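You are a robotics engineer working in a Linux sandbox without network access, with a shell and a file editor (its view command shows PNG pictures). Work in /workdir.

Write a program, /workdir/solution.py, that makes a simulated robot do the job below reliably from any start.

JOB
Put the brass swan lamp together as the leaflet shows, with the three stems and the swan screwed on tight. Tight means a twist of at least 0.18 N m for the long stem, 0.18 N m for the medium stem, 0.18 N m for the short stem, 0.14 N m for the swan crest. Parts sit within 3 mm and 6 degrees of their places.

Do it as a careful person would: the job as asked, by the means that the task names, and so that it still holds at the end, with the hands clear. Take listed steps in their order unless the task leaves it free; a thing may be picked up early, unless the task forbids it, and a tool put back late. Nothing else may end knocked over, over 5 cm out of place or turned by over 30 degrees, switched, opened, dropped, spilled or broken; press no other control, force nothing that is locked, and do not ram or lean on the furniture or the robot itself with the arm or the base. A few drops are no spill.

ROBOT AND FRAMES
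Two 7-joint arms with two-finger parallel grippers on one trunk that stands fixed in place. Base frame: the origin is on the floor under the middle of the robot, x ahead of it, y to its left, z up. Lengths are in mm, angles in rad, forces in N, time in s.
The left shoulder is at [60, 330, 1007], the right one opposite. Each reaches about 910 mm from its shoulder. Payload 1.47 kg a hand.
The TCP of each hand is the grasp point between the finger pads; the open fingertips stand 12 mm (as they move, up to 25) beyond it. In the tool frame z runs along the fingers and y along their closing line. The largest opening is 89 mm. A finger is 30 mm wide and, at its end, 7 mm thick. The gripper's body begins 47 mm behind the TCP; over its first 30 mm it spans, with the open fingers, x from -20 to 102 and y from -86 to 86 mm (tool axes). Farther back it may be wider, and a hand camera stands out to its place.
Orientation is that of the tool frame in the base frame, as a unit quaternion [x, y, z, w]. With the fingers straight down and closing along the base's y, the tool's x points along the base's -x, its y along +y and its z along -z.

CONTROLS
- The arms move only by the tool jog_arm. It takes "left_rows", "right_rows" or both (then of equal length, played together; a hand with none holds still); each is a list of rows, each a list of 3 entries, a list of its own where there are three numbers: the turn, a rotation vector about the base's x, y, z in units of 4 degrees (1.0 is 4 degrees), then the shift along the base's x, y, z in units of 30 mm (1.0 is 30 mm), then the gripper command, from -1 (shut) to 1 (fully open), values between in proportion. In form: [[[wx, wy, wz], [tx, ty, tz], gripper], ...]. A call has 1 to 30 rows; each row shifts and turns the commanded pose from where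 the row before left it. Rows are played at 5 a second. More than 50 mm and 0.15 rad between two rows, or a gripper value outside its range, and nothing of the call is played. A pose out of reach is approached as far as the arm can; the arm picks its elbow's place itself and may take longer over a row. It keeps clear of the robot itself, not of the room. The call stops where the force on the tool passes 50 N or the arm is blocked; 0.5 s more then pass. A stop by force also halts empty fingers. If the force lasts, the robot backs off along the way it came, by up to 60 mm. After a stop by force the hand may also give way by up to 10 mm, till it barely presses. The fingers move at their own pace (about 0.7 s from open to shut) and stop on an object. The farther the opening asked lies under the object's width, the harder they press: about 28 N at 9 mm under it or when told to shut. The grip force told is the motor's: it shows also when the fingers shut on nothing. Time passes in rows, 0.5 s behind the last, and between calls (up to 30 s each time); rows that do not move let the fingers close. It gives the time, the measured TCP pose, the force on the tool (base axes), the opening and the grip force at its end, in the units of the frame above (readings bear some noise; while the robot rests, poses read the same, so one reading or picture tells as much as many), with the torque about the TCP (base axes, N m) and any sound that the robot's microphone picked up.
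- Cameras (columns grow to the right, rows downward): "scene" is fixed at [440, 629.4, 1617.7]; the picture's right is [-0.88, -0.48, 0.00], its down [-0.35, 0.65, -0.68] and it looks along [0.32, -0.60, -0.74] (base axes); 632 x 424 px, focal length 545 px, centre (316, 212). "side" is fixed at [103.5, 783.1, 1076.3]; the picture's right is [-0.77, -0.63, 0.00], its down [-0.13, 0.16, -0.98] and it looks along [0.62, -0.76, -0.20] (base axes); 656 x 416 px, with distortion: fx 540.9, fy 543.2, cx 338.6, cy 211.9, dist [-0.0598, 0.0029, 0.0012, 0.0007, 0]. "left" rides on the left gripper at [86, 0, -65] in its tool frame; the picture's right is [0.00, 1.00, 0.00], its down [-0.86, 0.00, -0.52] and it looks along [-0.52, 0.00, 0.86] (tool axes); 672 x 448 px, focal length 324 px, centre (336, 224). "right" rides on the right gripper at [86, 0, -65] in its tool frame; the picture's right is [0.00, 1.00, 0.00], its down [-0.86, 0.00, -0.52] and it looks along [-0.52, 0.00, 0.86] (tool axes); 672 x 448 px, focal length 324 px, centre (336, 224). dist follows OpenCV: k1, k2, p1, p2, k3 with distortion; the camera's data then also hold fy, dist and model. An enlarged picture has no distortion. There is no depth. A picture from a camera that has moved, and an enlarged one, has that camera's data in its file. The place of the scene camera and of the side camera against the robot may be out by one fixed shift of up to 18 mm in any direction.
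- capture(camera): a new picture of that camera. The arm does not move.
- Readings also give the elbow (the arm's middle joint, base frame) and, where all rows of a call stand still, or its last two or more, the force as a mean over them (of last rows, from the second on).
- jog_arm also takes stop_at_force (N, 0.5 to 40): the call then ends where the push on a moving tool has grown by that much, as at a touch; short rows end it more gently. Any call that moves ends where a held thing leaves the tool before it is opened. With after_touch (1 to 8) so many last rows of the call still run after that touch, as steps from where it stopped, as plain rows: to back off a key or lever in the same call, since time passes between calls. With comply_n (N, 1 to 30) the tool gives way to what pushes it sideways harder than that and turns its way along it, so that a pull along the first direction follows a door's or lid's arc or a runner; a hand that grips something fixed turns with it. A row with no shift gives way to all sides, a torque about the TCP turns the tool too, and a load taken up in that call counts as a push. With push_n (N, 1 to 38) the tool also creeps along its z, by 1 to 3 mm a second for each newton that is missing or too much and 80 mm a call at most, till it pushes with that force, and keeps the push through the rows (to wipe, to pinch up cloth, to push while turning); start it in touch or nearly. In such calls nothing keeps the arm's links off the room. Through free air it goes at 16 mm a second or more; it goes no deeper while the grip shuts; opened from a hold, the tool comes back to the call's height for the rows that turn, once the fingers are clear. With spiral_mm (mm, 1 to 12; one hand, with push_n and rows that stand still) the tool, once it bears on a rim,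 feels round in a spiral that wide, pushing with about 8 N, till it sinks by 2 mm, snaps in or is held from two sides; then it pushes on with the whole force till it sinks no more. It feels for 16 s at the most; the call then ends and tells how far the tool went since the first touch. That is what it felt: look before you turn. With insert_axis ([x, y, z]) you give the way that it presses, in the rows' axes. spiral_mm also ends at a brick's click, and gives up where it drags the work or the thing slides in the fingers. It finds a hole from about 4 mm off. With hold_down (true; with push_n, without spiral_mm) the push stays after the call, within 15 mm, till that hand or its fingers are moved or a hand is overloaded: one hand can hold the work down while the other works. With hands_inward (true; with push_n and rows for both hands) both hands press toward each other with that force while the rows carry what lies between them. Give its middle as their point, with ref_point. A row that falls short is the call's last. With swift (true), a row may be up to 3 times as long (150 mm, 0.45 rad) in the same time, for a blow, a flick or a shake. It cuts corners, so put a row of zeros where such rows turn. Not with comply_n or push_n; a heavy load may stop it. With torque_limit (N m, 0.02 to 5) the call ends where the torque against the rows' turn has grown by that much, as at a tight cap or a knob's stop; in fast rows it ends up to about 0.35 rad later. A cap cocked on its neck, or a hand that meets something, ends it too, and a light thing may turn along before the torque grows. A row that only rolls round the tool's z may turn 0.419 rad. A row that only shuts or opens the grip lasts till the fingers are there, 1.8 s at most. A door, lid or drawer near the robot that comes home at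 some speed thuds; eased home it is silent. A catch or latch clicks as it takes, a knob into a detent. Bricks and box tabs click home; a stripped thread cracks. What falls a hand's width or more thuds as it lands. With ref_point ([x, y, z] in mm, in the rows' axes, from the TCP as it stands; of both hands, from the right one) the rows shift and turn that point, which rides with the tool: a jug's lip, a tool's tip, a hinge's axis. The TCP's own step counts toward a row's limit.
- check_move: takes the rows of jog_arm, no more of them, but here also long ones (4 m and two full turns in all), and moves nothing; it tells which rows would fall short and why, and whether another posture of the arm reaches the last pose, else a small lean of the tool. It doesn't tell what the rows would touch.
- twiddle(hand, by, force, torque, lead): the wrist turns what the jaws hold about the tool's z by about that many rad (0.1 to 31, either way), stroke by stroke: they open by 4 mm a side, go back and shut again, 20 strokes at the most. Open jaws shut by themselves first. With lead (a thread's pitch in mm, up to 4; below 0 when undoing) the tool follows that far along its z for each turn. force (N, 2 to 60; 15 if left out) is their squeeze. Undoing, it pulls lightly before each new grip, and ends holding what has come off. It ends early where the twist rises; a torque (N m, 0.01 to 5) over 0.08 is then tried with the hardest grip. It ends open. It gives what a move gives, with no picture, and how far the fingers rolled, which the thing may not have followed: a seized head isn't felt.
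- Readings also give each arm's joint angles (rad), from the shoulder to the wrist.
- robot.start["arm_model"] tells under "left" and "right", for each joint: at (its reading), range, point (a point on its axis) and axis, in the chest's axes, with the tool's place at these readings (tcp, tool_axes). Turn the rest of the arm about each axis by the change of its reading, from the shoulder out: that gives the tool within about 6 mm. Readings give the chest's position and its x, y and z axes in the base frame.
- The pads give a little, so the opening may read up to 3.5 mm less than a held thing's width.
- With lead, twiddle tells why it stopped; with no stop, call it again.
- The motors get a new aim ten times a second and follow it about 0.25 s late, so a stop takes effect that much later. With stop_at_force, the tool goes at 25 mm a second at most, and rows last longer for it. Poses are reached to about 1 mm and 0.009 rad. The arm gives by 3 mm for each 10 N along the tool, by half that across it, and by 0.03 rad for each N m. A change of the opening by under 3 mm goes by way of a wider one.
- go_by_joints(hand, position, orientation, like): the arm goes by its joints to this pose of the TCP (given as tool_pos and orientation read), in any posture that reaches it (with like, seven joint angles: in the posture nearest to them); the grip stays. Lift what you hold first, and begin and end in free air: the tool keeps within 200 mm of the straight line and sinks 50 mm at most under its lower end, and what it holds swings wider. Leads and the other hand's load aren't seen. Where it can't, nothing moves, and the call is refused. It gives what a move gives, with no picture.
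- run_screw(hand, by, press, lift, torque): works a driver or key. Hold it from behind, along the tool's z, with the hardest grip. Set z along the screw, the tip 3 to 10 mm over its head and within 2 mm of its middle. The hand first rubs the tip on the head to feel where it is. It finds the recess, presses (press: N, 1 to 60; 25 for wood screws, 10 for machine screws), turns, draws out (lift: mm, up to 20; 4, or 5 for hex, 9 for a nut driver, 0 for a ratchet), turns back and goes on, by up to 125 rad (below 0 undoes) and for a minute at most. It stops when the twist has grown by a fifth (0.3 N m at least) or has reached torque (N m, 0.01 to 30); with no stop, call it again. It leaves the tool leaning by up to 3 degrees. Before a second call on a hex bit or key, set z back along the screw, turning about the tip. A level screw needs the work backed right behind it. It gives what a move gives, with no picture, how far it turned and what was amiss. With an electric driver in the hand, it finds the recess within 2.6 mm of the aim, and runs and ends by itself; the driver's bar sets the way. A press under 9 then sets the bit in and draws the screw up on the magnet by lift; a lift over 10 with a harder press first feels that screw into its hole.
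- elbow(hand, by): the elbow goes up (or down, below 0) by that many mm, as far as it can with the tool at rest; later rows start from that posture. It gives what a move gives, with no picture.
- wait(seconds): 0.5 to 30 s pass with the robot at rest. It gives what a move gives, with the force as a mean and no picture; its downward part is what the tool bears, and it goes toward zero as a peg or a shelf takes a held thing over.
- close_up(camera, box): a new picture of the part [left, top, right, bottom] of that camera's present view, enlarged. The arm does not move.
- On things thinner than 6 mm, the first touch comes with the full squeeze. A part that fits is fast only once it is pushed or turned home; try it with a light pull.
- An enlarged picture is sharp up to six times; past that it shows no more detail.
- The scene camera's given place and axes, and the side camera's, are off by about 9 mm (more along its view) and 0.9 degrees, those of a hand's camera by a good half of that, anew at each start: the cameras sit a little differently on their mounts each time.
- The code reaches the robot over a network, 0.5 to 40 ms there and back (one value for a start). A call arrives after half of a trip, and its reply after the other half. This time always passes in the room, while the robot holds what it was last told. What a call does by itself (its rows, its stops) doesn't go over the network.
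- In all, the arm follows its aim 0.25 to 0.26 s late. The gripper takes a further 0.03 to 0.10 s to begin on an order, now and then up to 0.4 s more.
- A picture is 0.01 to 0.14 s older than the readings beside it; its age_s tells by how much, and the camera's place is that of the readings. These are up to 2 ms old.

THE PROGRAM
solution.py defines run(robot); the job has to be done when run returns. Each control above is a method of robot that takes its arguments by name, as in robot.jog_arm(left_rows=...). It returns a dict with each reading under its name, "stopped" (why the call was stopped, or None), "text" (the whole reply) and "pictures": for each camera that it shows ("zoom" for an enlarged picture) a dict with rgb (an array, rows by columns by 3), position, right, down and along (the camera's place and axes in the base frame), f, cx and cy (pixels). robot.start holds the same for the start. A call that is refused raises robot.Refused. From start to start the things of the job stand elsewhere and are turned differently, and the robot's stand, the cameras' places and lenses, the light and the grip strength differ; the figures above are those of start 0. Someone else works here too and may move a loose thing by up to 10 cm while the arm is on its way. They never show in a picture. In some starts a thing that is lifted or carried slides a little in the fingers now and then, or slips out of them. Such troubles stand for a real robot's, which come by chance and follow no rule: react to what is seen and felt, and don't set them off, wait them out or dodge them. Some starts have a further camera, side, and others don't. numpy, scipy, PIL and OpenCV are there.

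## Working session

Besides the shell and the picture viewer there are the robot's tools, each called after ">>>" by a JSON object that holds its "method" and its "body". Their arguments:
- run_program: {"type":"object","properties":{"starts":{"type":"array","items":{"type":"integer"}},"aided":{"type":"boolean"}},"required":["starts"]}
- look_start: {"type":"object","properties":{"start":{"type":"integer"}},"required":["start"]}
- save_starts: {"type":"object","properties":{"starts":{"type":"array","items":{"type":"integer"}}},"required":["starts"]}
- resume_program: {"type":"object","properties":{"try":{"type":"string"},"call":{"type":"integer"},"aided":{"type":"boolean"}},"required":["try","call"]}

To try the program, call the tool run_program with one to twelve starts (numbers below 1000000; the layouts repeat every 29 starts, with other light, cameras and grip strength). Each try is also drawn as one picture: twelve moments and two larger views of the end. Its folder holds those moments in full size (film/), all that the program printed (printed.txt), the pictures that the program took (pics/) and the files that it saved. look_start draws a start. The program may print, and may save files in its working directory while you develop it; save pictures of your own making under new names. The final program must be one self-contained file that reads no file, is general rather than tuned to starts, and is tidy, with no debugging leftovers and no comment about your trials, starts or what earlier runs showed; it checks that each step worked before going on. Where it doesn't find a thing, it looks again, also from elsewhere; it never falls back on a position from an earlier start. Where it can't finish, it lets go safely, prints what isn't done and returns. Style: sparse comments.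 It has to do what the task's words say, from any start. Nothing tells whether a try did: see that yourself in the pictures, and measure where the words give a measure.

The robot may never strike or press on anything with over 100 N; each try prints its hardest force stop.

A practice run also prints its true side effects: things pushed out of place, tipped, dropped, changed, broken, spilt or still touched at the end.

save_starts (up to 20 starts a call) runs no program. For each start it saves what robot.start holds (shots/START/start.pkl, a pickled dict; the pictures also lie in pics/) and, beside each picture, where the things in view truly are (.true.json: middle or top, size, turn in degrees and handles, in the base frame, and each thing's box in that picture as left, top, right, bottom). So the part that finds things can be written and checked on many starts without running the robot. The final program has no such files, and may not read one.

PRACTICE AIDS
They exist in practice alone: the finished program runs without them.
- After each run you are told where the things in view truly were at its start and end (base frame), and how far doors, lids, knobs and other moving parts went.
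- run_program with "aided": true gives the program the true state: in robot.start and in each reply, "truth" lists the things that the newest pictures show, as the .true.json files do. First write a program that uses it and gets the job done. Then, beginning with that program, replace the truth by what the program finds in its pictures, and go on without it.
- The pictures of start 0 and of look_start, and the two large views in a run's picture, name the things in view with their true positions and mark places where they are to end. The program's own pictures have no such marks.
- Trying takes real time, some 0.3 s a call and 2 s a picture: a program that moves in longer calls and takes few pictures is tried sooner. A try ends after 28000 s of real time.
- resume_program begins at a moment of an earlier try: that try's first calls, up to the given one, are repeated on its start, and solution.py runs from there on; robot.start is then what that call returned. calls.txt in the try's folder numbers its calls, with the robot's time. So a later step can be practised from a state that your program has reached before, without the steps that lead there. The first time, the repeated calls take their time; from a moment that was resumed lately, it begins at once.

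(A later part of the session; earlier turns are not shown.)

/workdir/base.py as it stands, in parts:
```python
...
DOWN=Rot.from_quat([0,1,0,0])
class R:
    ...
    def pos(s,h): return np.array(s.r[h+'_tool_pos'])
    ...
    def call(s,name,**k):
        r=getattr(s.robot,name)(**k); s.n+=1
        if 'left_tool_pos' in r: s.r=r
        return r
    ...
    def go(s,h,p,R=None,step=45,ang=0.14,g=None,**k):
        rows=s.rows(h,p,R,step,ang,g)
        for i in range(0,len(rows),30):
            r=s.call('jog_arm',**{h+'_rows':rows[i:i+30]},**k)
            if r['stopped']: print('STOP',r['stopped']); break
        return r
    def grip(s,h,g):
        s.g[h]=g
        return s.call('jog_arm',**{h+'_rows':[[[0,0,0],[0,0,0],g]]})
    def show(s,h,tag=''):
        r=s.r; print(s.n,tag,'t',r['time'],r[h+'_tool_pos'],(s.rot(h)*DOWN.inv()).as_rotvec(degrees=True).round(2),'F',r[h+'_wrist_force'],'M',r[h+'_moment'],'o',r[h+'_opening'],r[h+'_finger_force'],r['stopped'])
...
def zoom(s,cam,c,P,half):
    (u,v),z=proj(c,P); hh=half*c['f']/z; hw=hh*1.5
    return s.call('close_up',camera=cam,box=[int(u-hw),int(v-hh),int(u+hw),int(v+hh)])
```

View /workdir/tmp/a.png

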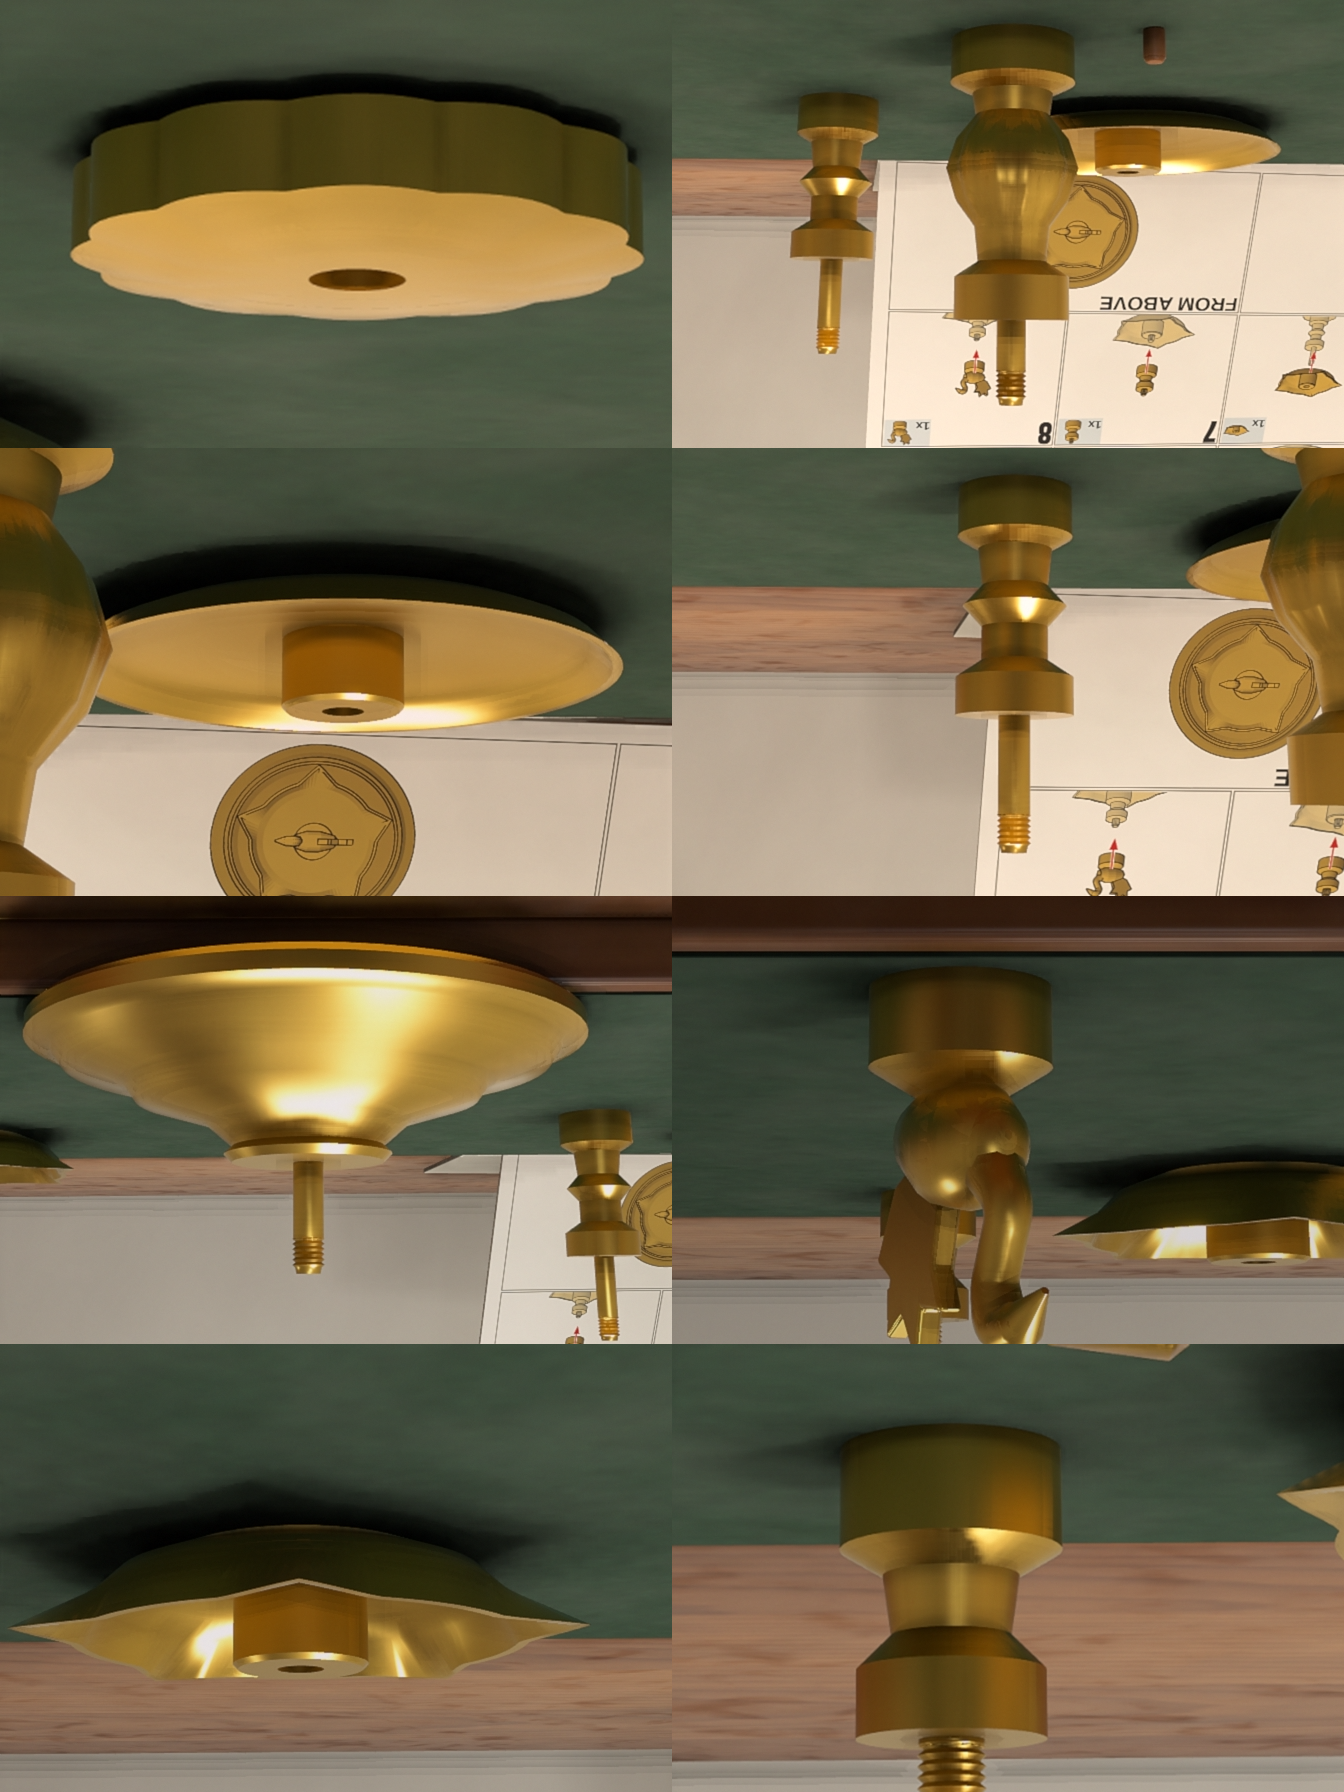

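```bash
cd /workdir && cat > rect.py <<'EOF'
import numpy as np, json, cv2
from PIL import Image
def load(f):
    c=json.load(open(f[:-4]+'.json')); c={k:(np.array(v) if isinstance(v,list) else v) for k,v in c.items()}; c['rgb']=np.array(Image.open(f).convert('RGB')); return c
def proj(c,P):
    d=P-c['position']; z=d@c['along']
    return np.stack([c['cx']+c['f']*(d@c['right'])/z,c['cy']+c['f']*(d@c['down'])/z],-1)
def rect(c,P,w,h0,h1,S=8):
    P=np.array(P,float); v=P-c['position']; v[2]=0; v/=np.linalg.norm(v); u=np.array([v[1],-v[0],0])
    a,b=np.meshgrid(np.arange(-w*S,w*S)/S,h1-np.arange((h1-h0)*S)/S)
    Q=P+a[...,None]*u+b[...,None]*np.array([0,0,1.])
    m=proj(c,Q).astype(np.float32)
    im=cv2.remap(c['rgb'],m[...,0],m[...,1],cv2.INTER_CUBIC)
    im=(255*(im/255.)**0.7).astype(np.uint8)
    o=im.copy()
    for x in range(-w,w):
        if x%5==0:
            cv2.line(o,((x+w)*S,0),((x+w)*S,9999),(0,255,255),1)
    for z in range(h0,h1):
        if z%5==0:
            cv2.line(o,(0,(h1-z)*S),(9999,(h1-z)*S),(0,255,255),1)
    im=(im*0.7+o*0.3).astype(np.uint8)
    for z in range(h0,h1):
        if z%10==0: cv2.putText(im,str(z),(0,(h1-z)*S),0,0.4,(255,255,255))
    for x in range(-w,w):
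        if x%10==0: cv2.putText(im,str(x),((x+w)*S,12),0,0.4,(255,255,255))
    return im
EOF
python3 - <<'EOF'
from rect import *
d='runs/004_start0/pics/'
a=rect(load(d+'032_zoom.png'),[628,104,758],25,-10,105)
b=rect(load(d+'041_zoom.png'),[707,44,758],25,-10,105)
c=rect(load(d+'061_zoom.png'),[783,-303,758],25,-10,105)
e=rect(load(d+'008_zoom.png'),[550,-293,758],35,-20,95)
Image.fromarray(np.hstack([a,b,c,e])).save('tmp/a.png')
a=rect(load(d+'047_zoom.png'),[559,-68,758],80,-10,70)
b=rect(load(d+'037_zoom.png'),[750,151,758],80,-10,30)
c=rect(load(d+'057_zoom.png'),[744,-219,758],80,-10,30)
e=rect(load(d+'027_zoom.png'),[615,241,758],80,-10,20)
Image.fromarray(np.vstack([a,b,c,e])).save('tmp/b.png')
EOF
```

```text
(no output)
```

View /workdir/tmp/a.png

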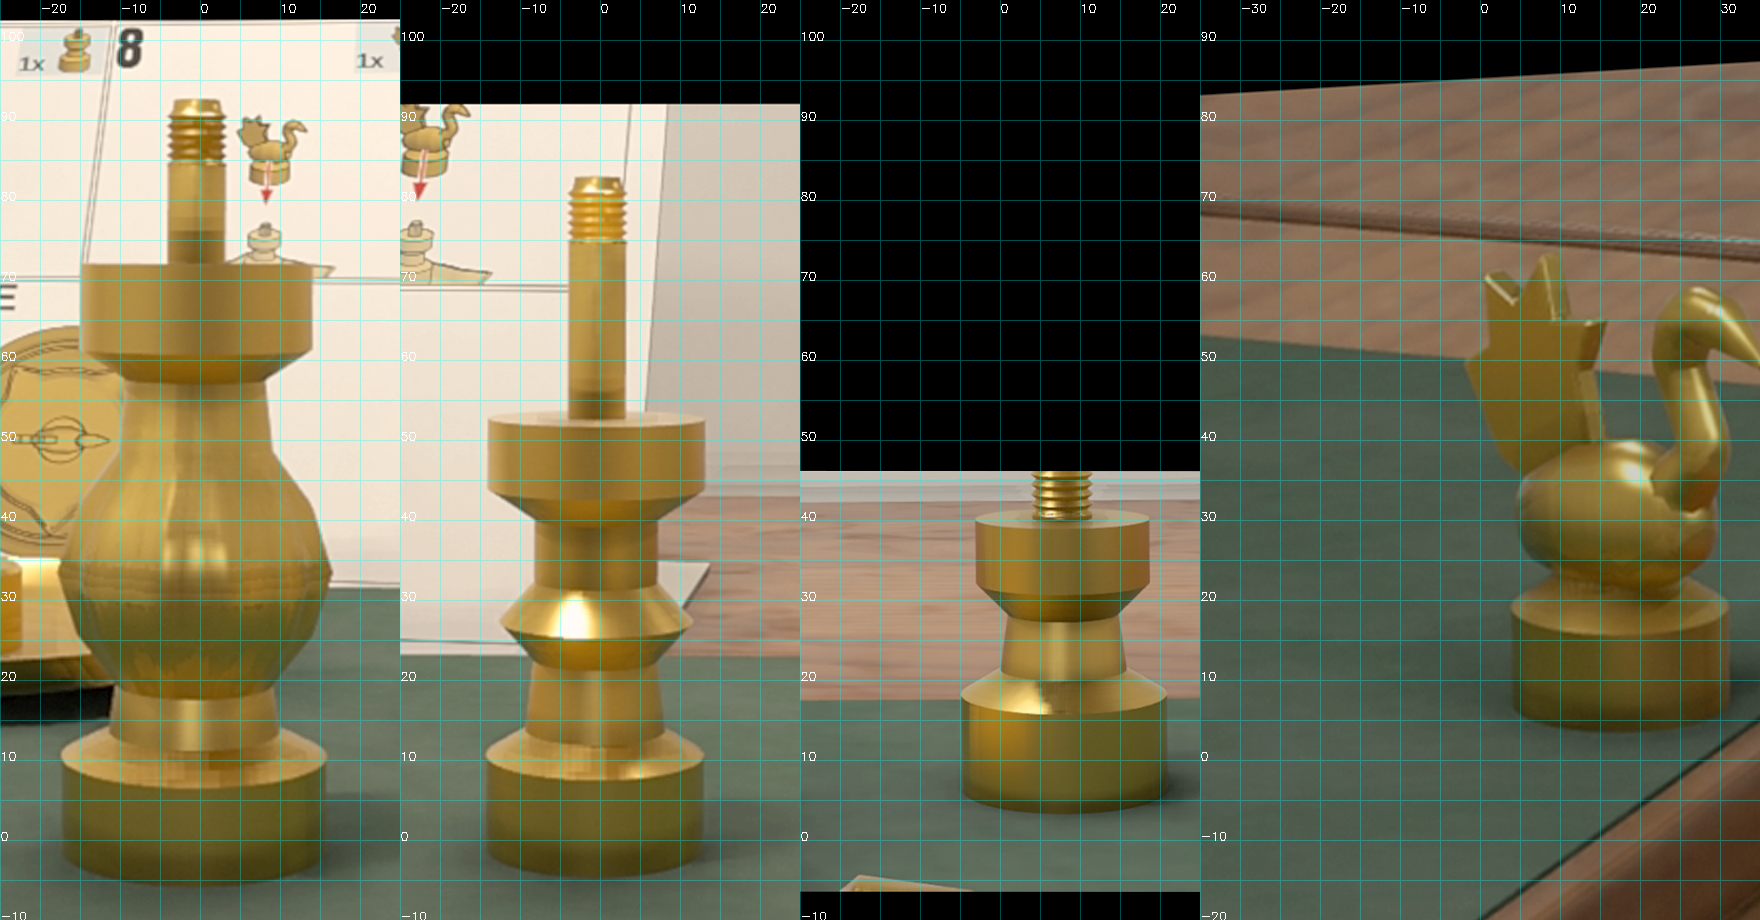

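View /workdir/tmp/b.png

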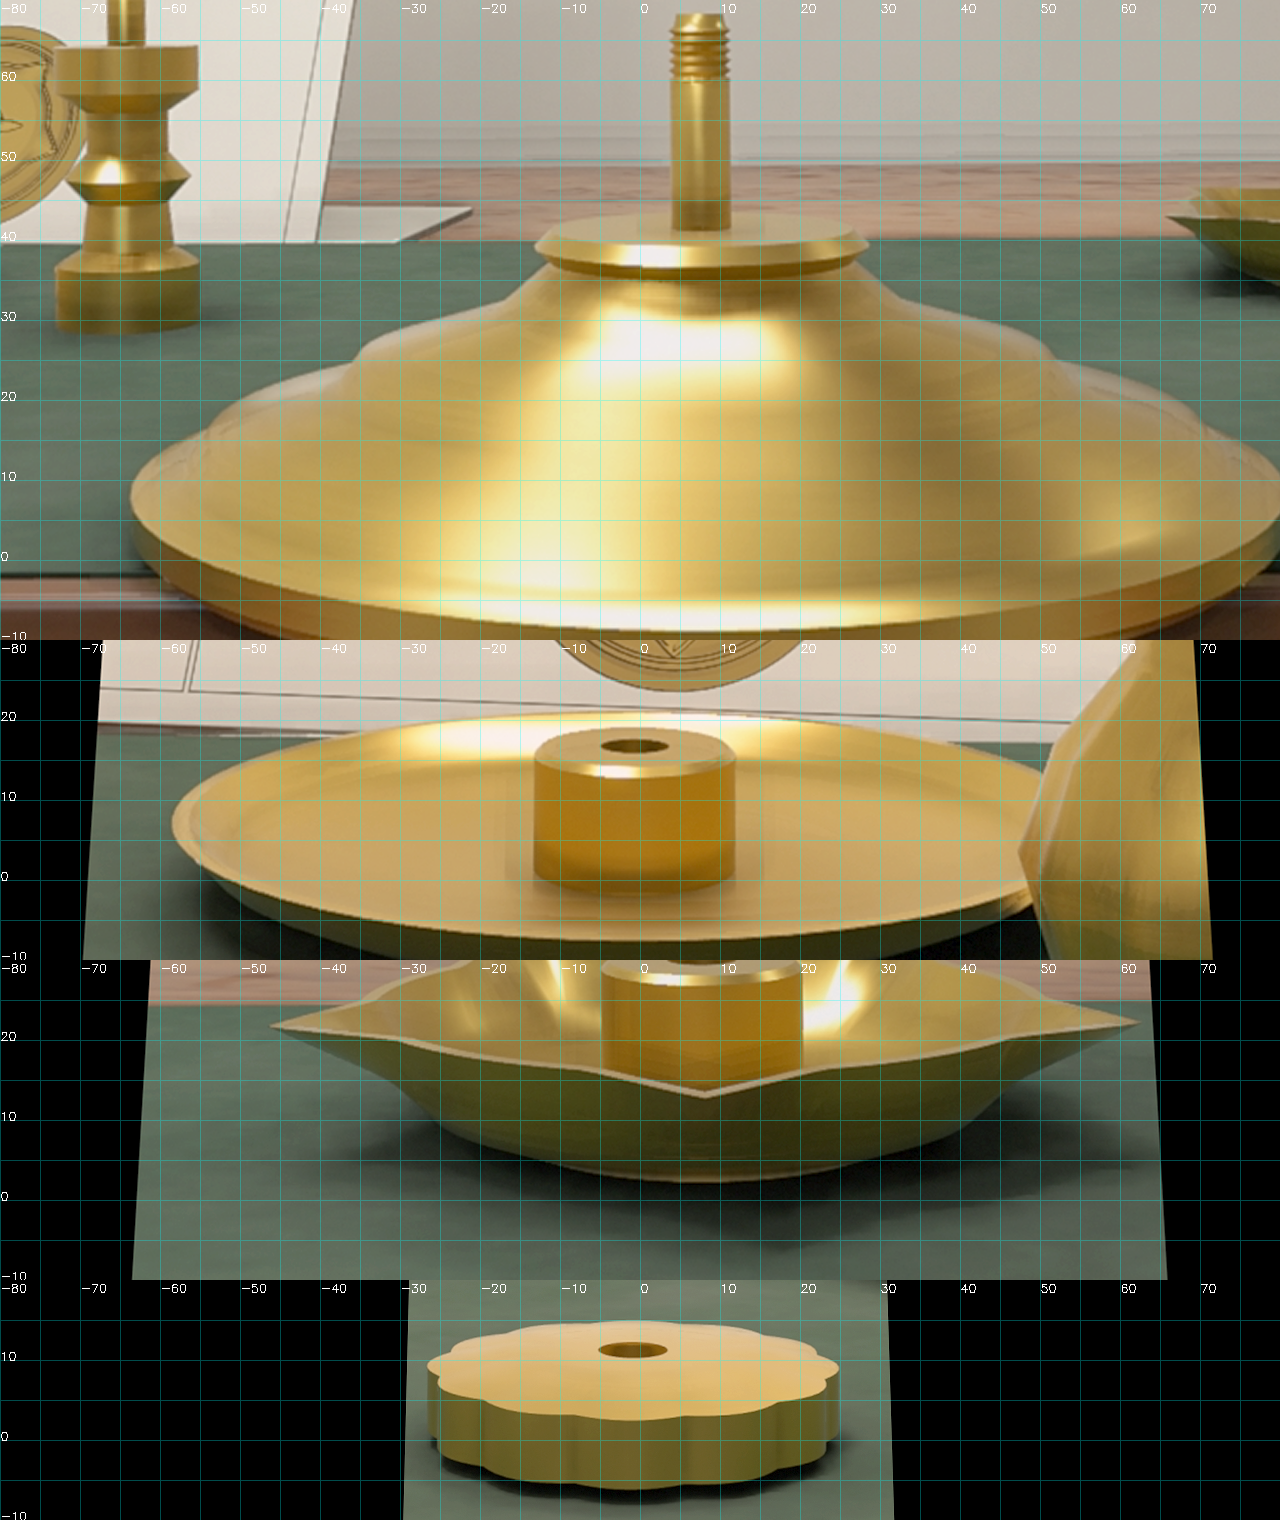

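```bash
cd /workdir && cat >> base.py <<'EOF'
def G(mm): return mm/89*2-1
def truth(s,names):
    r=s.call('capture',camera='scene')
    for t in r['truth']:
        if any(n in t['name'] for n in names): print('   TRUE',t['name'],t['centre'],t['yaw'],t['tilt'],t['foot_top_z'],{k:v for k,v in t.items() if k not in('name','centre','size','yaw','tilt','foot_top_z','box')})
    return {t['name']:t for t in r['truth']}
def fine(s,h,p,Rm,tol=0.35,n=6):
    for i in range(n):
        s.go(h,p,Rm)
        if np.linalg.norm((s.pos(h)-p)[:2])<tol: break
def down(s,h,d,f=3,step=3):
    n=int(np.ceil(d/step))
    return s.call('jog_arm',**{h+'_rows':[[[0,0,0],[0,0,-d/n/30],s.g[h]]]*n},stop_at_force=f)
def extra(r): print('   ',[l for l in r['text'].split('\n') if not l.startswith(('left_','right_','chest','time'))])
def yaw(a): return Rot.from_euler('z',a)*DOWN
EOF
cat base.py > solution.py; cat >> solution.py <<'EOF'
def run(robot):
    s=R(robot); T={t['name']:t for t in robot.start['truth']}
    s.go('right',[380,-400,1050],DOWN)
    h='left'
    s.go(h,[620,340,900],DOWN)
    for o in (89,70,50,35,25,7,0):
        s.go(h,[620,340,790],DOWN); s.grip(h,G(o))
        r=down(s,h,24,3,1); s.show(h,'touch %d'%o); extra(r)
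        s.call('wait',seconds=1); s.show(h,'wait')
    s.go(h,[620,340,900],DOWN)
    s.go(h,[750,151,900],DOWN,g=G(40)); s.show(h)
    fine(s,h,[750,151,787],DOWN); s.show(h)
    s.call('wait',seconds=2); s.show(h,'wait')
    s.grip(h,-1); s.show(h,'grip')
    s.go(h,s.pos(h)+[0,0,20],step=5);s.show(h)
    s.go(h,[730,151,900],DOWN)
    s.call('wait',seconds=2); s.show(h,'weigh')
    s.call('capture',camera=h)
    s.go(h,[559,-68,900],DOWN,step=25)
    fine(s,h,[559,-68,852],DOWN); s.show(h,'over'); truth(s,['dish','foot'])
    r=down(s,h,35,3,1.5); s.show(h,'down');extra(r); truth(s,['dish','foot'])
    if s.pos(h)[2]>830:
        r=s.call('jog_arm',left_rows=[[[0,0,0],[0,0,0],-1]]*3,push_n=6,spiral_mm=4); s.show(h,'spiral');extra(r); truth(s,['dish','foot'])
    s.grip(h,G(45)); s.go(h,s.pos(h)+[0,0,90]); T2=truth(s,['dish','foot'])
    s.go(h,[628,104,910],DOWN,g=G(55)); fine(s,h,[628,104,835],DOWN);s.show(h)
    s.grip(h,-1); s.show(h,'grip')
    s.go(h,s.pos(h)+[0,0,80],step=20)
    s.call('wait',seconds=2); s.show(h,'weigh')
    s.call('capture',camera=h)
    fine(s,h,[559,-68,915],DOWN); fine(s,h,[559,-68,900],DOWN); s.show(h,'over');truth(s,['long','foot'])
    s.call('capture',camera=h)
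    r=down(s,h,12,3,0.6); s.show(h,'down');extra(r); truth(s,['long','foot'])
    zoom(s,'side',robot.start['pictures']['side'],[559,-68,840],70)
    for i in range(5):
        r=s.call('twiddle',hand=h,by=6.28,force=20,torque=0.25,lead=1.5); s.show(h,'tw'); extra(r); truth(s,['long','foot','dish'])
    zoom(s,'side',robot.start['pictures']['side'],[559,-68,840],70)
EOF
```

```text
(no output)
```

>>> {"method": "run_program", "body": {"starts": [0], "aided": true}}

```text
start 0: the program ran to its end; ended at 218 s after 90 calls; force stops 0; side effects: none; picture: runs/005_start0/film.png
truly, at the start (base frame, mm): lamp foot middle [559.0, -68.0, 789.0], turned 38.0 degrees; drip dish middle [750.0, 151.0, 767.0], turned -90.0 degrees; lotus collar middle [615.0, 241.0, 764.0], turned -90.0 degrees; five-spout oil bowl middle [744.0, -219.0, 769.0], turned -90.0 degrees; long stem middle [628.0, 104.0, 806.0], turned 76.0 degrees; medium stem middle [707.0, 44.0, 801.0], turned 103.0 degrees; short stem middle [783.0, -303.0, 779.0], turned -90.0 degrees; swan crest middle [550.0, -293.0, 785.0], turned 155.0 degrees; green felt board middle [685.0, -29.0, 753.0], turned -90.0 degrees
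truly, at the end (base frame, mm): lamp foot middle [559.0, -68.0, 789.0], turned 38.0 degrees; drip dish middle [559.0, -67.0, 802.0], turned -90.0 degrees; lotus collar middle [615.0, 241.0, 764.0], turned -90.0 degrees; five-spout oil bowl middle [744.0, -219.0, 769.0], turned -90.0 degrees; long stem middle [559.0, -68.0, 859.0], turned 65.0 degrees; medium stem middle [707.0, 44.0, 801.0], turned 103.0 degrees; short stem middle [783.0, -303.0, 779.0], turned -90.0 degrees; swan crest middle [550.0, -293.0, 785.0], turned 155.0 degrees; green felt board middle [685.0, -29.0, 753.0], turned -90.0 degrees
.9 [559.2, -67.8, 892.8] [-0.11  0.    0.34] F [-0.3, 1.7, -3.5] M [0.05, 0.01, -0.01] o 29.1 27.9 stopped in row 14 (left hand): the force on the tool changed by as much as was asked; the commanded pose now lies on the row's line, as far along as the tool got
    ["left joints allow a turn about the tool's z of: [1.047, -5.585]", "stopped in row 14 (left hand): the force on the tool changed by as much as was asked; the commanded pose now lies on the row's line, as far along as the tool got"]
   TRUE lamp foot [559.0, -68.0, 789.0] 38.0 0 [758.0, 820.0] {}
   TRUE long stem [559.0, -68.0, 864.0] 75.0 0 [816.0, 912.0] {}
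80 tw t 126.1 [558.4, -67.4, 892.2] [-0.11  0.11  0.57] F [0.5, 0.3, 0.5] M [0.0, 0.02, 0.02] o 44.3 0.0 None
    ['fingers rolled: 6.283', 'strokes: 3']
   TRUE lamp foot [559.0, -68.0, 789.0] 38.0 0 [758.0, 820.0] {}
   TRUE drip dish [559.0, -67.0, 802.0] -90.0 0 [793.0, 811.0] {}
   TRUE long stem [559.0, -68.0, 863.0] 76.0 0 [815.0, 911.0] {}
82 tw t 152.9 [558.2, -67.6, 891.2] [-0.23  0.    0.34] F [0.4, 0.7, 0.3] M [-0.02, 0.0, 0.04] o 44.3 0.0 None
    ['fingers rolled: 6.283', 'strokes: 3']
   TRUE lamp foot [559.0, -68.0, 789.0] 38.0 0 [758.0, 820.0] {}
   TRUE drip dish [559.0, -67.0, 802.0] -90.0 0 [793.0, 811.0] {}
   TRUE long stem [559.0, -68.0, 861.0] 76.0 0 [813.0, 909.0] {}
84 tw t 179.7 [559.1, -67.7, 890.1] [0.23 0.23 0.69] F [-0.2, -0.3, -0.4] M [0.06, 0.0, 0.01] o 44.3 0.2 None
    ['fingers rolled: 6.283', 'strokes: 3']
   TRUE lamp foot [559.0, -68.0, 789.0] 38.0 0 [758.0, 820.0] {}
   TRUE drip dish [559.0, -67.0, 802.0] -90.0 0 [793.0, 811.0] {}
   TRUE long stem [559.0, -68.0, 860.0] 77.0 0 [812.0, 908.0] {}
86 tw t 206.5 [558.5, -67.6, 888.4] [ 0.34 -0.23  1.15] F [0.4, 0.0, 0.3] M [0.02, -0.02, -0.01] o 44.3 0.1 None
    ['fingers rolled: 6.283', 'strokes: 3']
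   TRUE lamp foot [559.0, -68.0, 789.0] 38.0 0 [758.0, 820.0] {}
   TRUE drip dish [559.0, -67.0, 802.0] -90.0 0 [793.0, 811.0] {}
   TRUE long stem [559.0, -68.0, 859.0] 78.0 0 [811.0, 907.0] {}
88 tw t 217.9 [558.7, -67.6, 888.5] [  0.23  -0.23 -11.59] F [-0.6, -0.2, 0.8] M [0.03, -0.01, 0.01] o 44.3 0.0 the twist at the wrist rose to the torque asked for
    ['fingers rolled: 0.192', 'strokes: 2', 'stopped: the twist at the wrist rose to the torque asked for']
   TRUE lamp foot [559.0, -68.0, 789.0] 38.0 0 [758.0, 820.0] {}
   TRUE drip dish [559.0, -67.0, 802.0] -90.0 0 [793.0, 811.0] {}
   TRUE long stem [559.0, -68.0, 859.0] 65.0 0 [811.0, 907.0] {}
```

```bash
cd /workdir && cat runs/005_start0/printed.txt
```

```text
5 touch 89 t 12.2 [619.3, 340.7, 770.1] [0. 0. 0.] F [0.7, 0.9, 0.8] M [-0.03, -0.01, -0.02] o 88.8 0.2 stopped in row 23 (left hand): the force on the tool changed by as much as was asked; the commanded pose now lies on the row's line, as far along as the tool got
    ["left joints allow a turn about the tool's z of: [0.524, -6.283]", "stopped in row 23 (left hand): the force on the tool changed by as much as was asked; the commanded pose now lies on the row's line, as far along as the tool got"]
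6 wait t 13.7 [619.4, 340.7, 770.1] [0. 0. 0.] F [0.2, 0.3, -0.5] M [-0.04, 0.01, -0.03] o 88.8 0.0 None
9 touch 70 t 19.1 [620.3, 340.4, 776.5] [0.   0.   0.11] F [-0.4, -0.3, 1.2] M [-0.03, 0.01, 0.02] o 69.9 0.1 stopped in row 16 (left hand): the force on the tool changed by as much as was asked; the commanded pose now lies on the row's line, as far along as the tool got
    ["left joints allow a turn about the tool's z of: [0.524, -6.283]", "stopped in row 16 (left hand): the force on the tool changed by as much as was asked; the commanded pose now lies on the row's line, as far along as the tool got"]
10 wait t 20.6 [620.3, 340.3, 776.5] [0.   0.   0.11] F [-0.5, 0.5, 0.1] M [0.01, 0.02, 0.02] o 69.9 0.0 None
13 touch 50 t 24.9 [619.9, 340.1, 780.9] [ 0.    0.   -0.34] F [0.0, -0.1, -0.6] M [-0.02, -0.01, 0.0] o 49.8 0.1 stopped in row 11 (left hand): the force on the tool changed by as much as was asked; the commanded pose now lies on the row's line, as far along as the tool got
    ["left joints allow a turn about the tool's z of: [0.524, -6.283]", "stopped in row 11 (left hand): the force on the tool changed by as much as was asked; the commanded pose now lies on the row's line, as far along as the tool got"]
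14 wait t 26.4 [620.0, 340.2, 780.9] [ 0.    0.   -0.34] F [0.2, 0.0, 0.0] M [-0.02, -0.01, 0.04] o 49.8 0.0 None
17 touch 35 t 30.5 [620.5, 339.1, 782.5] [0.   0.   0.11] F [0.3, 0.7, 0.7] M [0.0, -0.02, 0.01] o 34.8 0.0 stopped in row 10 (left hand): the force on the tool changed by as much as was asked; the commanded pose now lies on the row's line, as far along as the tool got
    ["left joints allow a turn about the tool's z of: [0.524, -6.283]", "stopped in row 10 (left hand): the force on the tool changed by as much as was asked; the commanded pose now lies on the row's line, as far along as the tool got"]
18 wait t 32.0 [620.5, 339.0, 782.5] [0.   0.   0.11] F [0.3, -0.6, 0.2] M [0.03, 0.0, 0.0] o 34.8 0.0 None
21 touch 25 t 35.9 [619.6, 340.5, 783.1] [0.   0.   0.11] F [-0.5, -0.5, 0.6] M [0.01, -0.01, -0.03] o 24.7 0.0 stopped in row 9 (left hand): the force on the tool changed by as much as was asked; the commanded pose now lies on the row's line, as far along as the tool got
    ["left joints allow a turn about the tool's z of: [0.524, -6.283]", "stopped in row 9 (left hand): the force on the tool changed by as much as was asked; the commanded pose now lies on the row's line, as far along as the tool got"]
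22 wait t 37.4 [620.3, 340.9, 783.1] [0.   0.   0.11] F [-0.6, 1.1, -0.5] M [0.02, 0.02, -0.02] o 24.7 0.0 None
25 touch 7 t 41.4 [619.7, 339.4, 783.0] [ 0.    0.   -0.23] F [-0.9, 0.5, 0.4] M [-0.03, 0.0, -0.01] o 7.8 0.0 stopped in row 10 (left hand): the force on the tool changed by as much as was asked; the commanded pose now lies on the row's line, as far along as the tool got
    ["left joints allow a turn about the tool's z of: [0.524, -6.283]", "stopped in row 10 (left hand): the force on the tool changed by as much as was asked; the commanded pose now lies on the row's line, as far along as the tool got"]
26 wait t 42.9 [619.7, 339.4, 783.0] [ 0.    0.   -0.23] F [-0.2, 0.1, 0.3] M [-0.01, -0.01, -0.02] o 7.8 0.0 None
29 touch 0 t 47.0 [619.5, 339.8, 782.5] [0.   0.   0.23] F [0.2, 0.2, 0.1] M [-0.01, 0.02, -0.01] o 0.0 22.7 stopped in row 10 (left hand): the force on the tool changed by as much as was asked; the commanded pose now lies on the row's line, as far along as the tool got
    ["left joints allow a turn about the tool's z of: [0.524, -6.283]", "stopped in row 10 (left hand): the force on the tool changed by as much as was asked; the commanded pose now lies on the row's line, as far along as the tool got"]
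30 wait t 48.5 [619.5, 339.8, 782.5] [0.   0.   0.23] F [-0.1, 1.1, -0.3] M [0.03, 0.0, 0.02] o 0.0 22.9 None
32  t 52.6 [748.9, 153.4, 901.4] [-0.23 -0.46 -0.34] F [-0.5, 0.7, 0.1] M [-0.01, 0.02, 0.01] o 40.0 0.1 None
38  t 57.4 [750.1, 151.2, 787.7] [ 0.    0.   -0.11] F [-1.1, -0.3, -0.1] M [0.02, -0.01, 0.0] o 40.0 0.0 None
39 wait t 60.0 [750.1, 151.2, 787.6] [ 0.    0.   -0.11] F [0.0, 0.0, 0.1] M [-0.03, 0.0, -0.03] o 40.0 0.2 None
40 grip t 60.9 [749.7, 150.8, 787.2] [0.23 0.11 0.  ] F [0.6, -0.1, 1.0] M [0.03, 0.01, 0.01] o 25.6 27.9 None
41  t 62.1 [750.2, 150.8, 807.3] [0.23 0.11 0.  ] F [0.6, -0.1, -3.0] M [0.05, 0.03, -0.02] o 25.6 28.4 None
43 weigh t 65.9 [728.8, 151.9, 899.0] [ 0.11 -0.23  0.  ] F [-0.2, 0.0, -1.9] M [0.03, -0.03, -0.01] o 25.6 27.3 None
48 over t 71.2 [559.3, -68.0, 851.8] [-0.23 -0.57 -0.11] F [0.1, 0.4, -2.0] M [0.0, -0.03, -0.02] o 25.6 27.9 None
   TRUE lamp foot [559.0, -68.0, 789.0] 38.0 0 [758.0, 820.0] {}
   TRUE drip dish [560.0, -68.0, 832.0] -90.0 1 [821.0, 842.0] {}
50 down t 72.7 [559.1, -67.5, 848.3] [-0.23 -0.57 -0.11] F [-0.8, 0.4, -2.5] M [0.02, -0.05, 0.01] o 25.6 27.9 stopped in row 5 (left hand): the force on the tool changed by as much as was asked; the commanded pose now lies on the row's line, as far along as the tool got
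    ["left joints allow a turn about the tool's z of: [1.047, -5.585]", "stopped in row 5 (left hand): the force on the tool changed by as much as was asked; the commanded pose now lies on the row's line, as far along as the tool got"]
   TRUE lamp foot [559.0, -68.0, 789.0] 38.0 0 [758.0, 820.0] {}
   TRUE drip dish [560.0, -68.0, 828.0] -90.0 1 [818.0, 838.0] {}
52 spiral t 76.5 [558.6, -67.6, 822.2] [ 0.23 -0.34  0.  ] F [-0.6, -0.5, -1.4] M [-0.01, 0.01, -0.02] o 25.6 27.7 stopped in row 3 (left hand): it sank and bears again, or is held from two sides; the commanded pose is now the measured one
    ["left joints allow a turn about the tool's z of: [1.047, -5.76]", 'the left tool went since the first touch: [0.1, 0.4, -25.6]', 'stopped in row 3 (left hand): it sank and bears again, or is held from two sides; the commanded pose is now the measured one']
   TRUE lamp foot [559.0, -68.0, 789.0] 38.0 0 [758.0, 820.0] {}
   TRUE drip dish [559.0, -67.0, 802.0] -90.0 0 [793.0, 811.0] {}
   TRUE lamp foot [559.0, -68.0, 789.0] 38.0 0 [758.0, 820.0] {}
   TRUE drip dish [559.0, -67.0, 802.0] -90.0 0 [793.0, 811.0] {}
63  t 86.0 [627.8, 104.2, 834.4] [0.11 0.11 0.  ] F [0.7, -0.6, 0.1] M [0.01, 0.04, 0.0] o 54.2 0.0 None
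64 grip t 87.1 [628.0, 103.9, 834.6] [0.   0.11 0.  ] F [-0.6, -0.1, 0.0] M [0.0, 0.0, -0.02] o 29.1 27.6 None
66 weigh t 90.9 [629.1, 103.4, 916.2] [-0.11 -0.23  0.23] F [0.1, -0.5, -3.9] M [0.02, 0.01, -0.01] o 29.1 27.5 None
74 over t 96.6 [558.7, -67.9, 901.3] [-0.34 -0.11  0.34] F [0.1, 0.0, -3.4] M [-0.02, -0.05, -0.04] o 29.1 27.4 None
   TRUE lamp foot [559.0, -68.0, 789.0] 38.0 0 [758.0, 820.0] {}
   TRUE long stem [558.0, -68.0, 873.0] 75.0 0 [824.0, 921.0] {}
77 down t 99.9 [559.2, -67.8, 892.8] [-0.11  0.    0.34] F [-0.3, 1.7, -3.5] M [0.05, 0.01, -0.01] o 29.1 27.9 stopped in row 14 (left hand): the force on the tool changed by as much as was asked; the commanded pose now lies on the row's line, as far along as the tool got
    ["left joints allow a turn about the tool's z of: [1.047, -5.585]", "stopped in row 14 (left hand): the force on the tool changed by as much as was asked; the commanded pose now lies on the row's line, as far along as the tool got"]
   TRUE lamp foot [559.0, -68.0, 789.0] 38.0 0 [758.0, 820.0] {}
   TRUE long stem [559.0, -68.0, 864.0] 75.0 0 [816.0, 912.0] {}
80 tw t 126.1 [558.4, -67.4, 892.2] [-0.11  0.11  0.57] F [0.5, 0.3, 0.5] M [0.0, 0.02, 0.02] o 44.3 0.0 None
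    ['fingers rolled: 6.283', 'strokes: 3']
   TRUE lamp foot [559.0, -68.0, 789.0] 38.0 0 [758.0, 820.0] {}
   TRUE drip dish [559.0, -67.0, 802.0] -90.0 0 [793.0, 811.0] {}
   TRUE long stem [559.0, -68.0, 863.0] 76.0 0 [815.0, 911.0] {}
82 tw t 152.9 [558.2, -67.6, 891.2] [-0.23  0.    0.34] F [0.4, 0.7, 0.3] M [-0.02, 0.0, 0.04] o 44.3 0.0 None
    ['fingers rolled: 6.283', 'strokes: 3']
   TRUE lamp foot [559.0, -68.0, 789.0] 38.0 0 [758.0, 820.0] {}
   TRUE drip dish [559.0, -67.0, 802.0] -90.0 0 [793.0, 811.0] {}
   TRUE long stem [559.0, -68.0, 861.0] 76.0 0 [813.0, 909.0] {}
84 tw t 179.7 [559.1, -67.7, 890.1] [0.23 0.23 0.69] F [-0.2, -0.3, -0.4] M [0.06, 0.0, 0.01] o 44.3 0.2 None
    ['fingers rolled: 6.283', 'strokes: 3']
   TRUE lamp foot [559.0, -68.0, 789.0] 38.0 0 [758.0, 820.0] {}
   TRUE drip dish [559.0, -67.0, 802.0] -90.0 0 [793.0, 811.0] {}
   TRUE long stem [559.0, -68.0, 860.0] 77.0 0 [812.0, 908.0] {}
86 tw t 206.5 [558.5, -67.6, 888.4] [ 0.34 -0.23  1.15] F [0.4, 0.0, 0.3] M [0.02, -0.02, -0.01] o 44.3 0.1 None
    ['fingers rolled: 6.283', 'strokes: 3']
   TRUE lamp foot [559.0, -68.0, 789.0] 38.0 0 [758.0, 820.0] {}
   TRUE drip dish [559.0, -67.0, 802.0] -90.0 0 [793.0, 811.0] {}
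   TRUE long stem [559.0, -68.0, 859.0] 78.0 0 [811.0, 907.0] {}
88 tw t 217.9 [558.7, -67.6, 888.5] [  0.23  -0.23 -11.59] F [-0.6, -0.2, 0.8] M [0.03, -0.01, 0.01] o 44.3 0.0 the twist at the wrist rose to the torque asked for
    ['fingers rolled: 0.192', 'strokes: 2', 'stopped: the twist at the wrist rose to the torque asked for']
   TRUE lamp foot [559.0, -68.0, 789.0] 38.0 0 [758.0, 820.0] {}
   TRUE drip dish [559.0, -67.0, 802.0] -90.0 0 [793.0, 811.0] {}
   TRUE long stem [559.0, -68.0, 859.0] 65.0 0 [811.0, 907.0] {}
```

```bash
cd /workdir && cat base.py > solution.py; cat >> solution.py <<'EOF'
def run(robot):
    s=R(robot); s.r=s.call('wait',seconds=0.5); h='left'
    s.grip(h,-1); s.show(h,'grip')
    for i in range(3):
        s.call('wait',seconds=2); s.show(h,'wait')
    for i in range(14):
        s.call('jog_arm',left_rows=[[[0,0,-0.25],[0,0,0],-1]]); s.call('wait',seconds=2); s.show(h,'turn')
        if i%4==1: truth(s,['long','foot'])
    for i in range(14):
        s.call('jog_arm',left_rows=[[[0,0,0.25],[0,0,0],-1]]); s.call('wait',seconds=2); s.show(h,'back')
        if i%4==1: truth(s,['long','foot'])
    for tq in (0.3,0.4,0.5,0.7):
        r=s.call('twiddle',hand=h,by=1.5,force=20,torque=tq,lead=1.25); s.show(h,'tw%.2f'%tq); extra(r); truth(s,['long','foot','dish'])
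    s.grip(h,-1); s.go(h,s.pos(h)+[0,0,15],step=3); s.call('wait',seconds=2); s.show(h,'weigh');truth(s,['long','foot','dish'])
    down(s,h,16)
EOF
```

```text
(no output)
```

>>> {"method": "resume_program", "body": {"try": "005_start0", "call": 88, "aided": true}}

```text
start 0: the program ran to its end; ended at 379 s after 82 calls; force stops 0; side effects: lamp low is still touched; picture: runs/006_start0/film.png
truly, at the start (base frame, mm): lamp foot middle [559.0, -68.0, 789.0], turned 38.0 degrees; drip dish middle [750.0, 151.0, 767.0], turned -90.0 degrees; lotus collar middle [615.0, 241.0, 764.0], turned -90.0 degrees; five-spout oil bowl middle [744.0, -219.0, 769.0], turned -90.0 degrees; long stem middle [628.0, 104.0, 806.0], turned 76.0 degrees; medium stem middle [707.0, 44.0, 801.0], turned 103.0 degrees; short stem middle [783.0, -303.0, 779.0], turned -90.0 degrees; swan crest middle [550.0, -293.0, 785.0], turned 155.0 degrees; green felt board middle [685.0, -29.0, 753.0], turned -90.0 degrees
truly, at the end (base frame, mm): lamp foot middle [556.0, -67.0, 789.0], turned 12.0 degrees; drip dish middle [557.0, -67.0, 802.0], turned -116.0 degrees; lotus collar middle [615.0, 241.0, 764.0], turned -90.0 degrees; five-spout oil bowl middle [744.0, -219.0, 769.0], turned -90.0 degrees; long stem middle [556.0, -67.0, 859.0], turned 27.0 degrees; medium stem middle [707.0, 44.0, 801.0], turned 103.0 degrees; short stem middle [783.0, -303.0, 779.0], turned -90.0 degrees; swan crest middle [550.0, -293.0, 785.0], turned 155.0 degrees; green felt board middle [685.0, -29.0, 753.0], turned -90.0 degrees
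0.5, 0.4, 0.5] M [0.14, -0.02, -0.2] o 29.1 27.6 None
66 back t 314.1 [559.0, -67.6, 888.4] [  0.    -0.11 -13.21] F [2.5, -2.7, 0.5] M [0.06, -0.02, -0.2] o 29.1 27.3 None
68 back t 317.2 [558.9, -67.6, 888.4] [  0.    -0.23 -11.93] F [2.0, -2.9, 0.2] M [0.12, -0.05, -0.13] o 29.1 28.0 None
   TRUE lamp foot [558.0, -67.0, 789.0] 38.0 0 [758.0, 820.0] {}
   TRUE long stem [558.0, -67.0, 859.0] 64.0 0 [811.0, 907.0] {}
70 tw0.30 t 334.8 [558.5, -67.5, 888.3] [ 0.   -0.35 35.53] F [-0.1, 0.2, -0.2] M [0.0, 0.02, 0.0] o 44.3 0.0 the twist at the wrist rose to the torque asked for
    ['fingers rolled: 0.017', 'strokes: 2', 'stopped: the twist at the wrist rose to the torque asked for']
   TRUE lamp foot [558.0, -68.0, 789.0] 38.0 0 [758.0, 820.0] {}
   TRUE drip dish [559.0, -67.0, 802.0] -90.0 0 [793.0, 811.0] {}
   TRUE long stem [558.0, -68.0, 859.0] 61.0 0 [811.0, 907.0] {}
72 tw0.40 t 346.3 [558.1, -67.7, 888.2] [ 0.   -0.23 30.02] F [0.5, 0.1, -0.3] M [0.0, 0.02, -0.05] o 44.3 0.0 the twist at the wrist rose to the torque asked for
    ['fingers rolled: 0.017', 'strokes: 2', 'stopped: the twist at the wrist rose to the torque asked for']
   TRUE lamp foot [558.0, -68.0, 789.0] 38.0 0 [758.0, 820.0] {}
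   TRUE drip dish [559.0, -67.0, 802.0] -90.0 0 [793.0, 811.0] {}
   TRUE long stem [558.0, -68.0, 859.0] 55.0 0 [811.0, 907.0] {}
74 tw0.50 t 359.2 [557.7, -67.6, 888.2] [ 0.34 -0.11 -0.23] F [-0.1, -0.3, 0.5] M [-0.02, 0.01, 0.0] o 45.0 0.0 the twist at the wrist rose to the torque asked for
    ['fingers rolled: 0.384', 'strokes: 2', 'stopped: the twist at the wrist rose to the torque asked for']
   TRUE lamp foot [558.0, -68.0, 789.0] 38.0 0 [758.0, 820.0] {}
   TRUE drip dish [559.0, -67.0, 802.0] -90.0 0 [793.0, 811.0] {}
   TRUE long stem [558.0, -68.0, 859.0] 54.0 0 [811.0, 907.0] {}
76 tw0.70 t 373.2 [557.7, -67.4, 888.4] [  0.12  -0.23 -25.29] F [0.4, 0.0, 0.1] M [0.01, 0.0, 0.0] o 45.0 0.0 None
    ['fingers rolled: 1.501', 'strokes: 2']
   TRUE lamp foot [558.0, -68.0, 789.0] 15.0 0 [758.0, 820.0] {}
   TRUE drip dish [559.0, -68.0, 802.0] -113.0 0 [793.0, 811.0] {}
   TRUE long stem [558.0, -68.0, 859.0] 30.0 0 [811.0, 907.0] {}
80 weigh t 378.3 [554.6, -66.6, 891.1] [  0.46   0.46 -25.65] F [-0.1, -0.6, -24.3] M [0.0, 0.04, -0.04] o 29.0 27.8 None
   TRUE lamp foot [555.0, -66.0, 790.0] 12.0 0 [759.0, 822.0] {}
   TRUE drip dish [556.0, -67.0, 803.0] -116.0 0 [794.0, 813.0] {}
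   TRUE long stem [555.0, -67.0, 860.0] 27.0 0 [812.0, 908.0] {}
```

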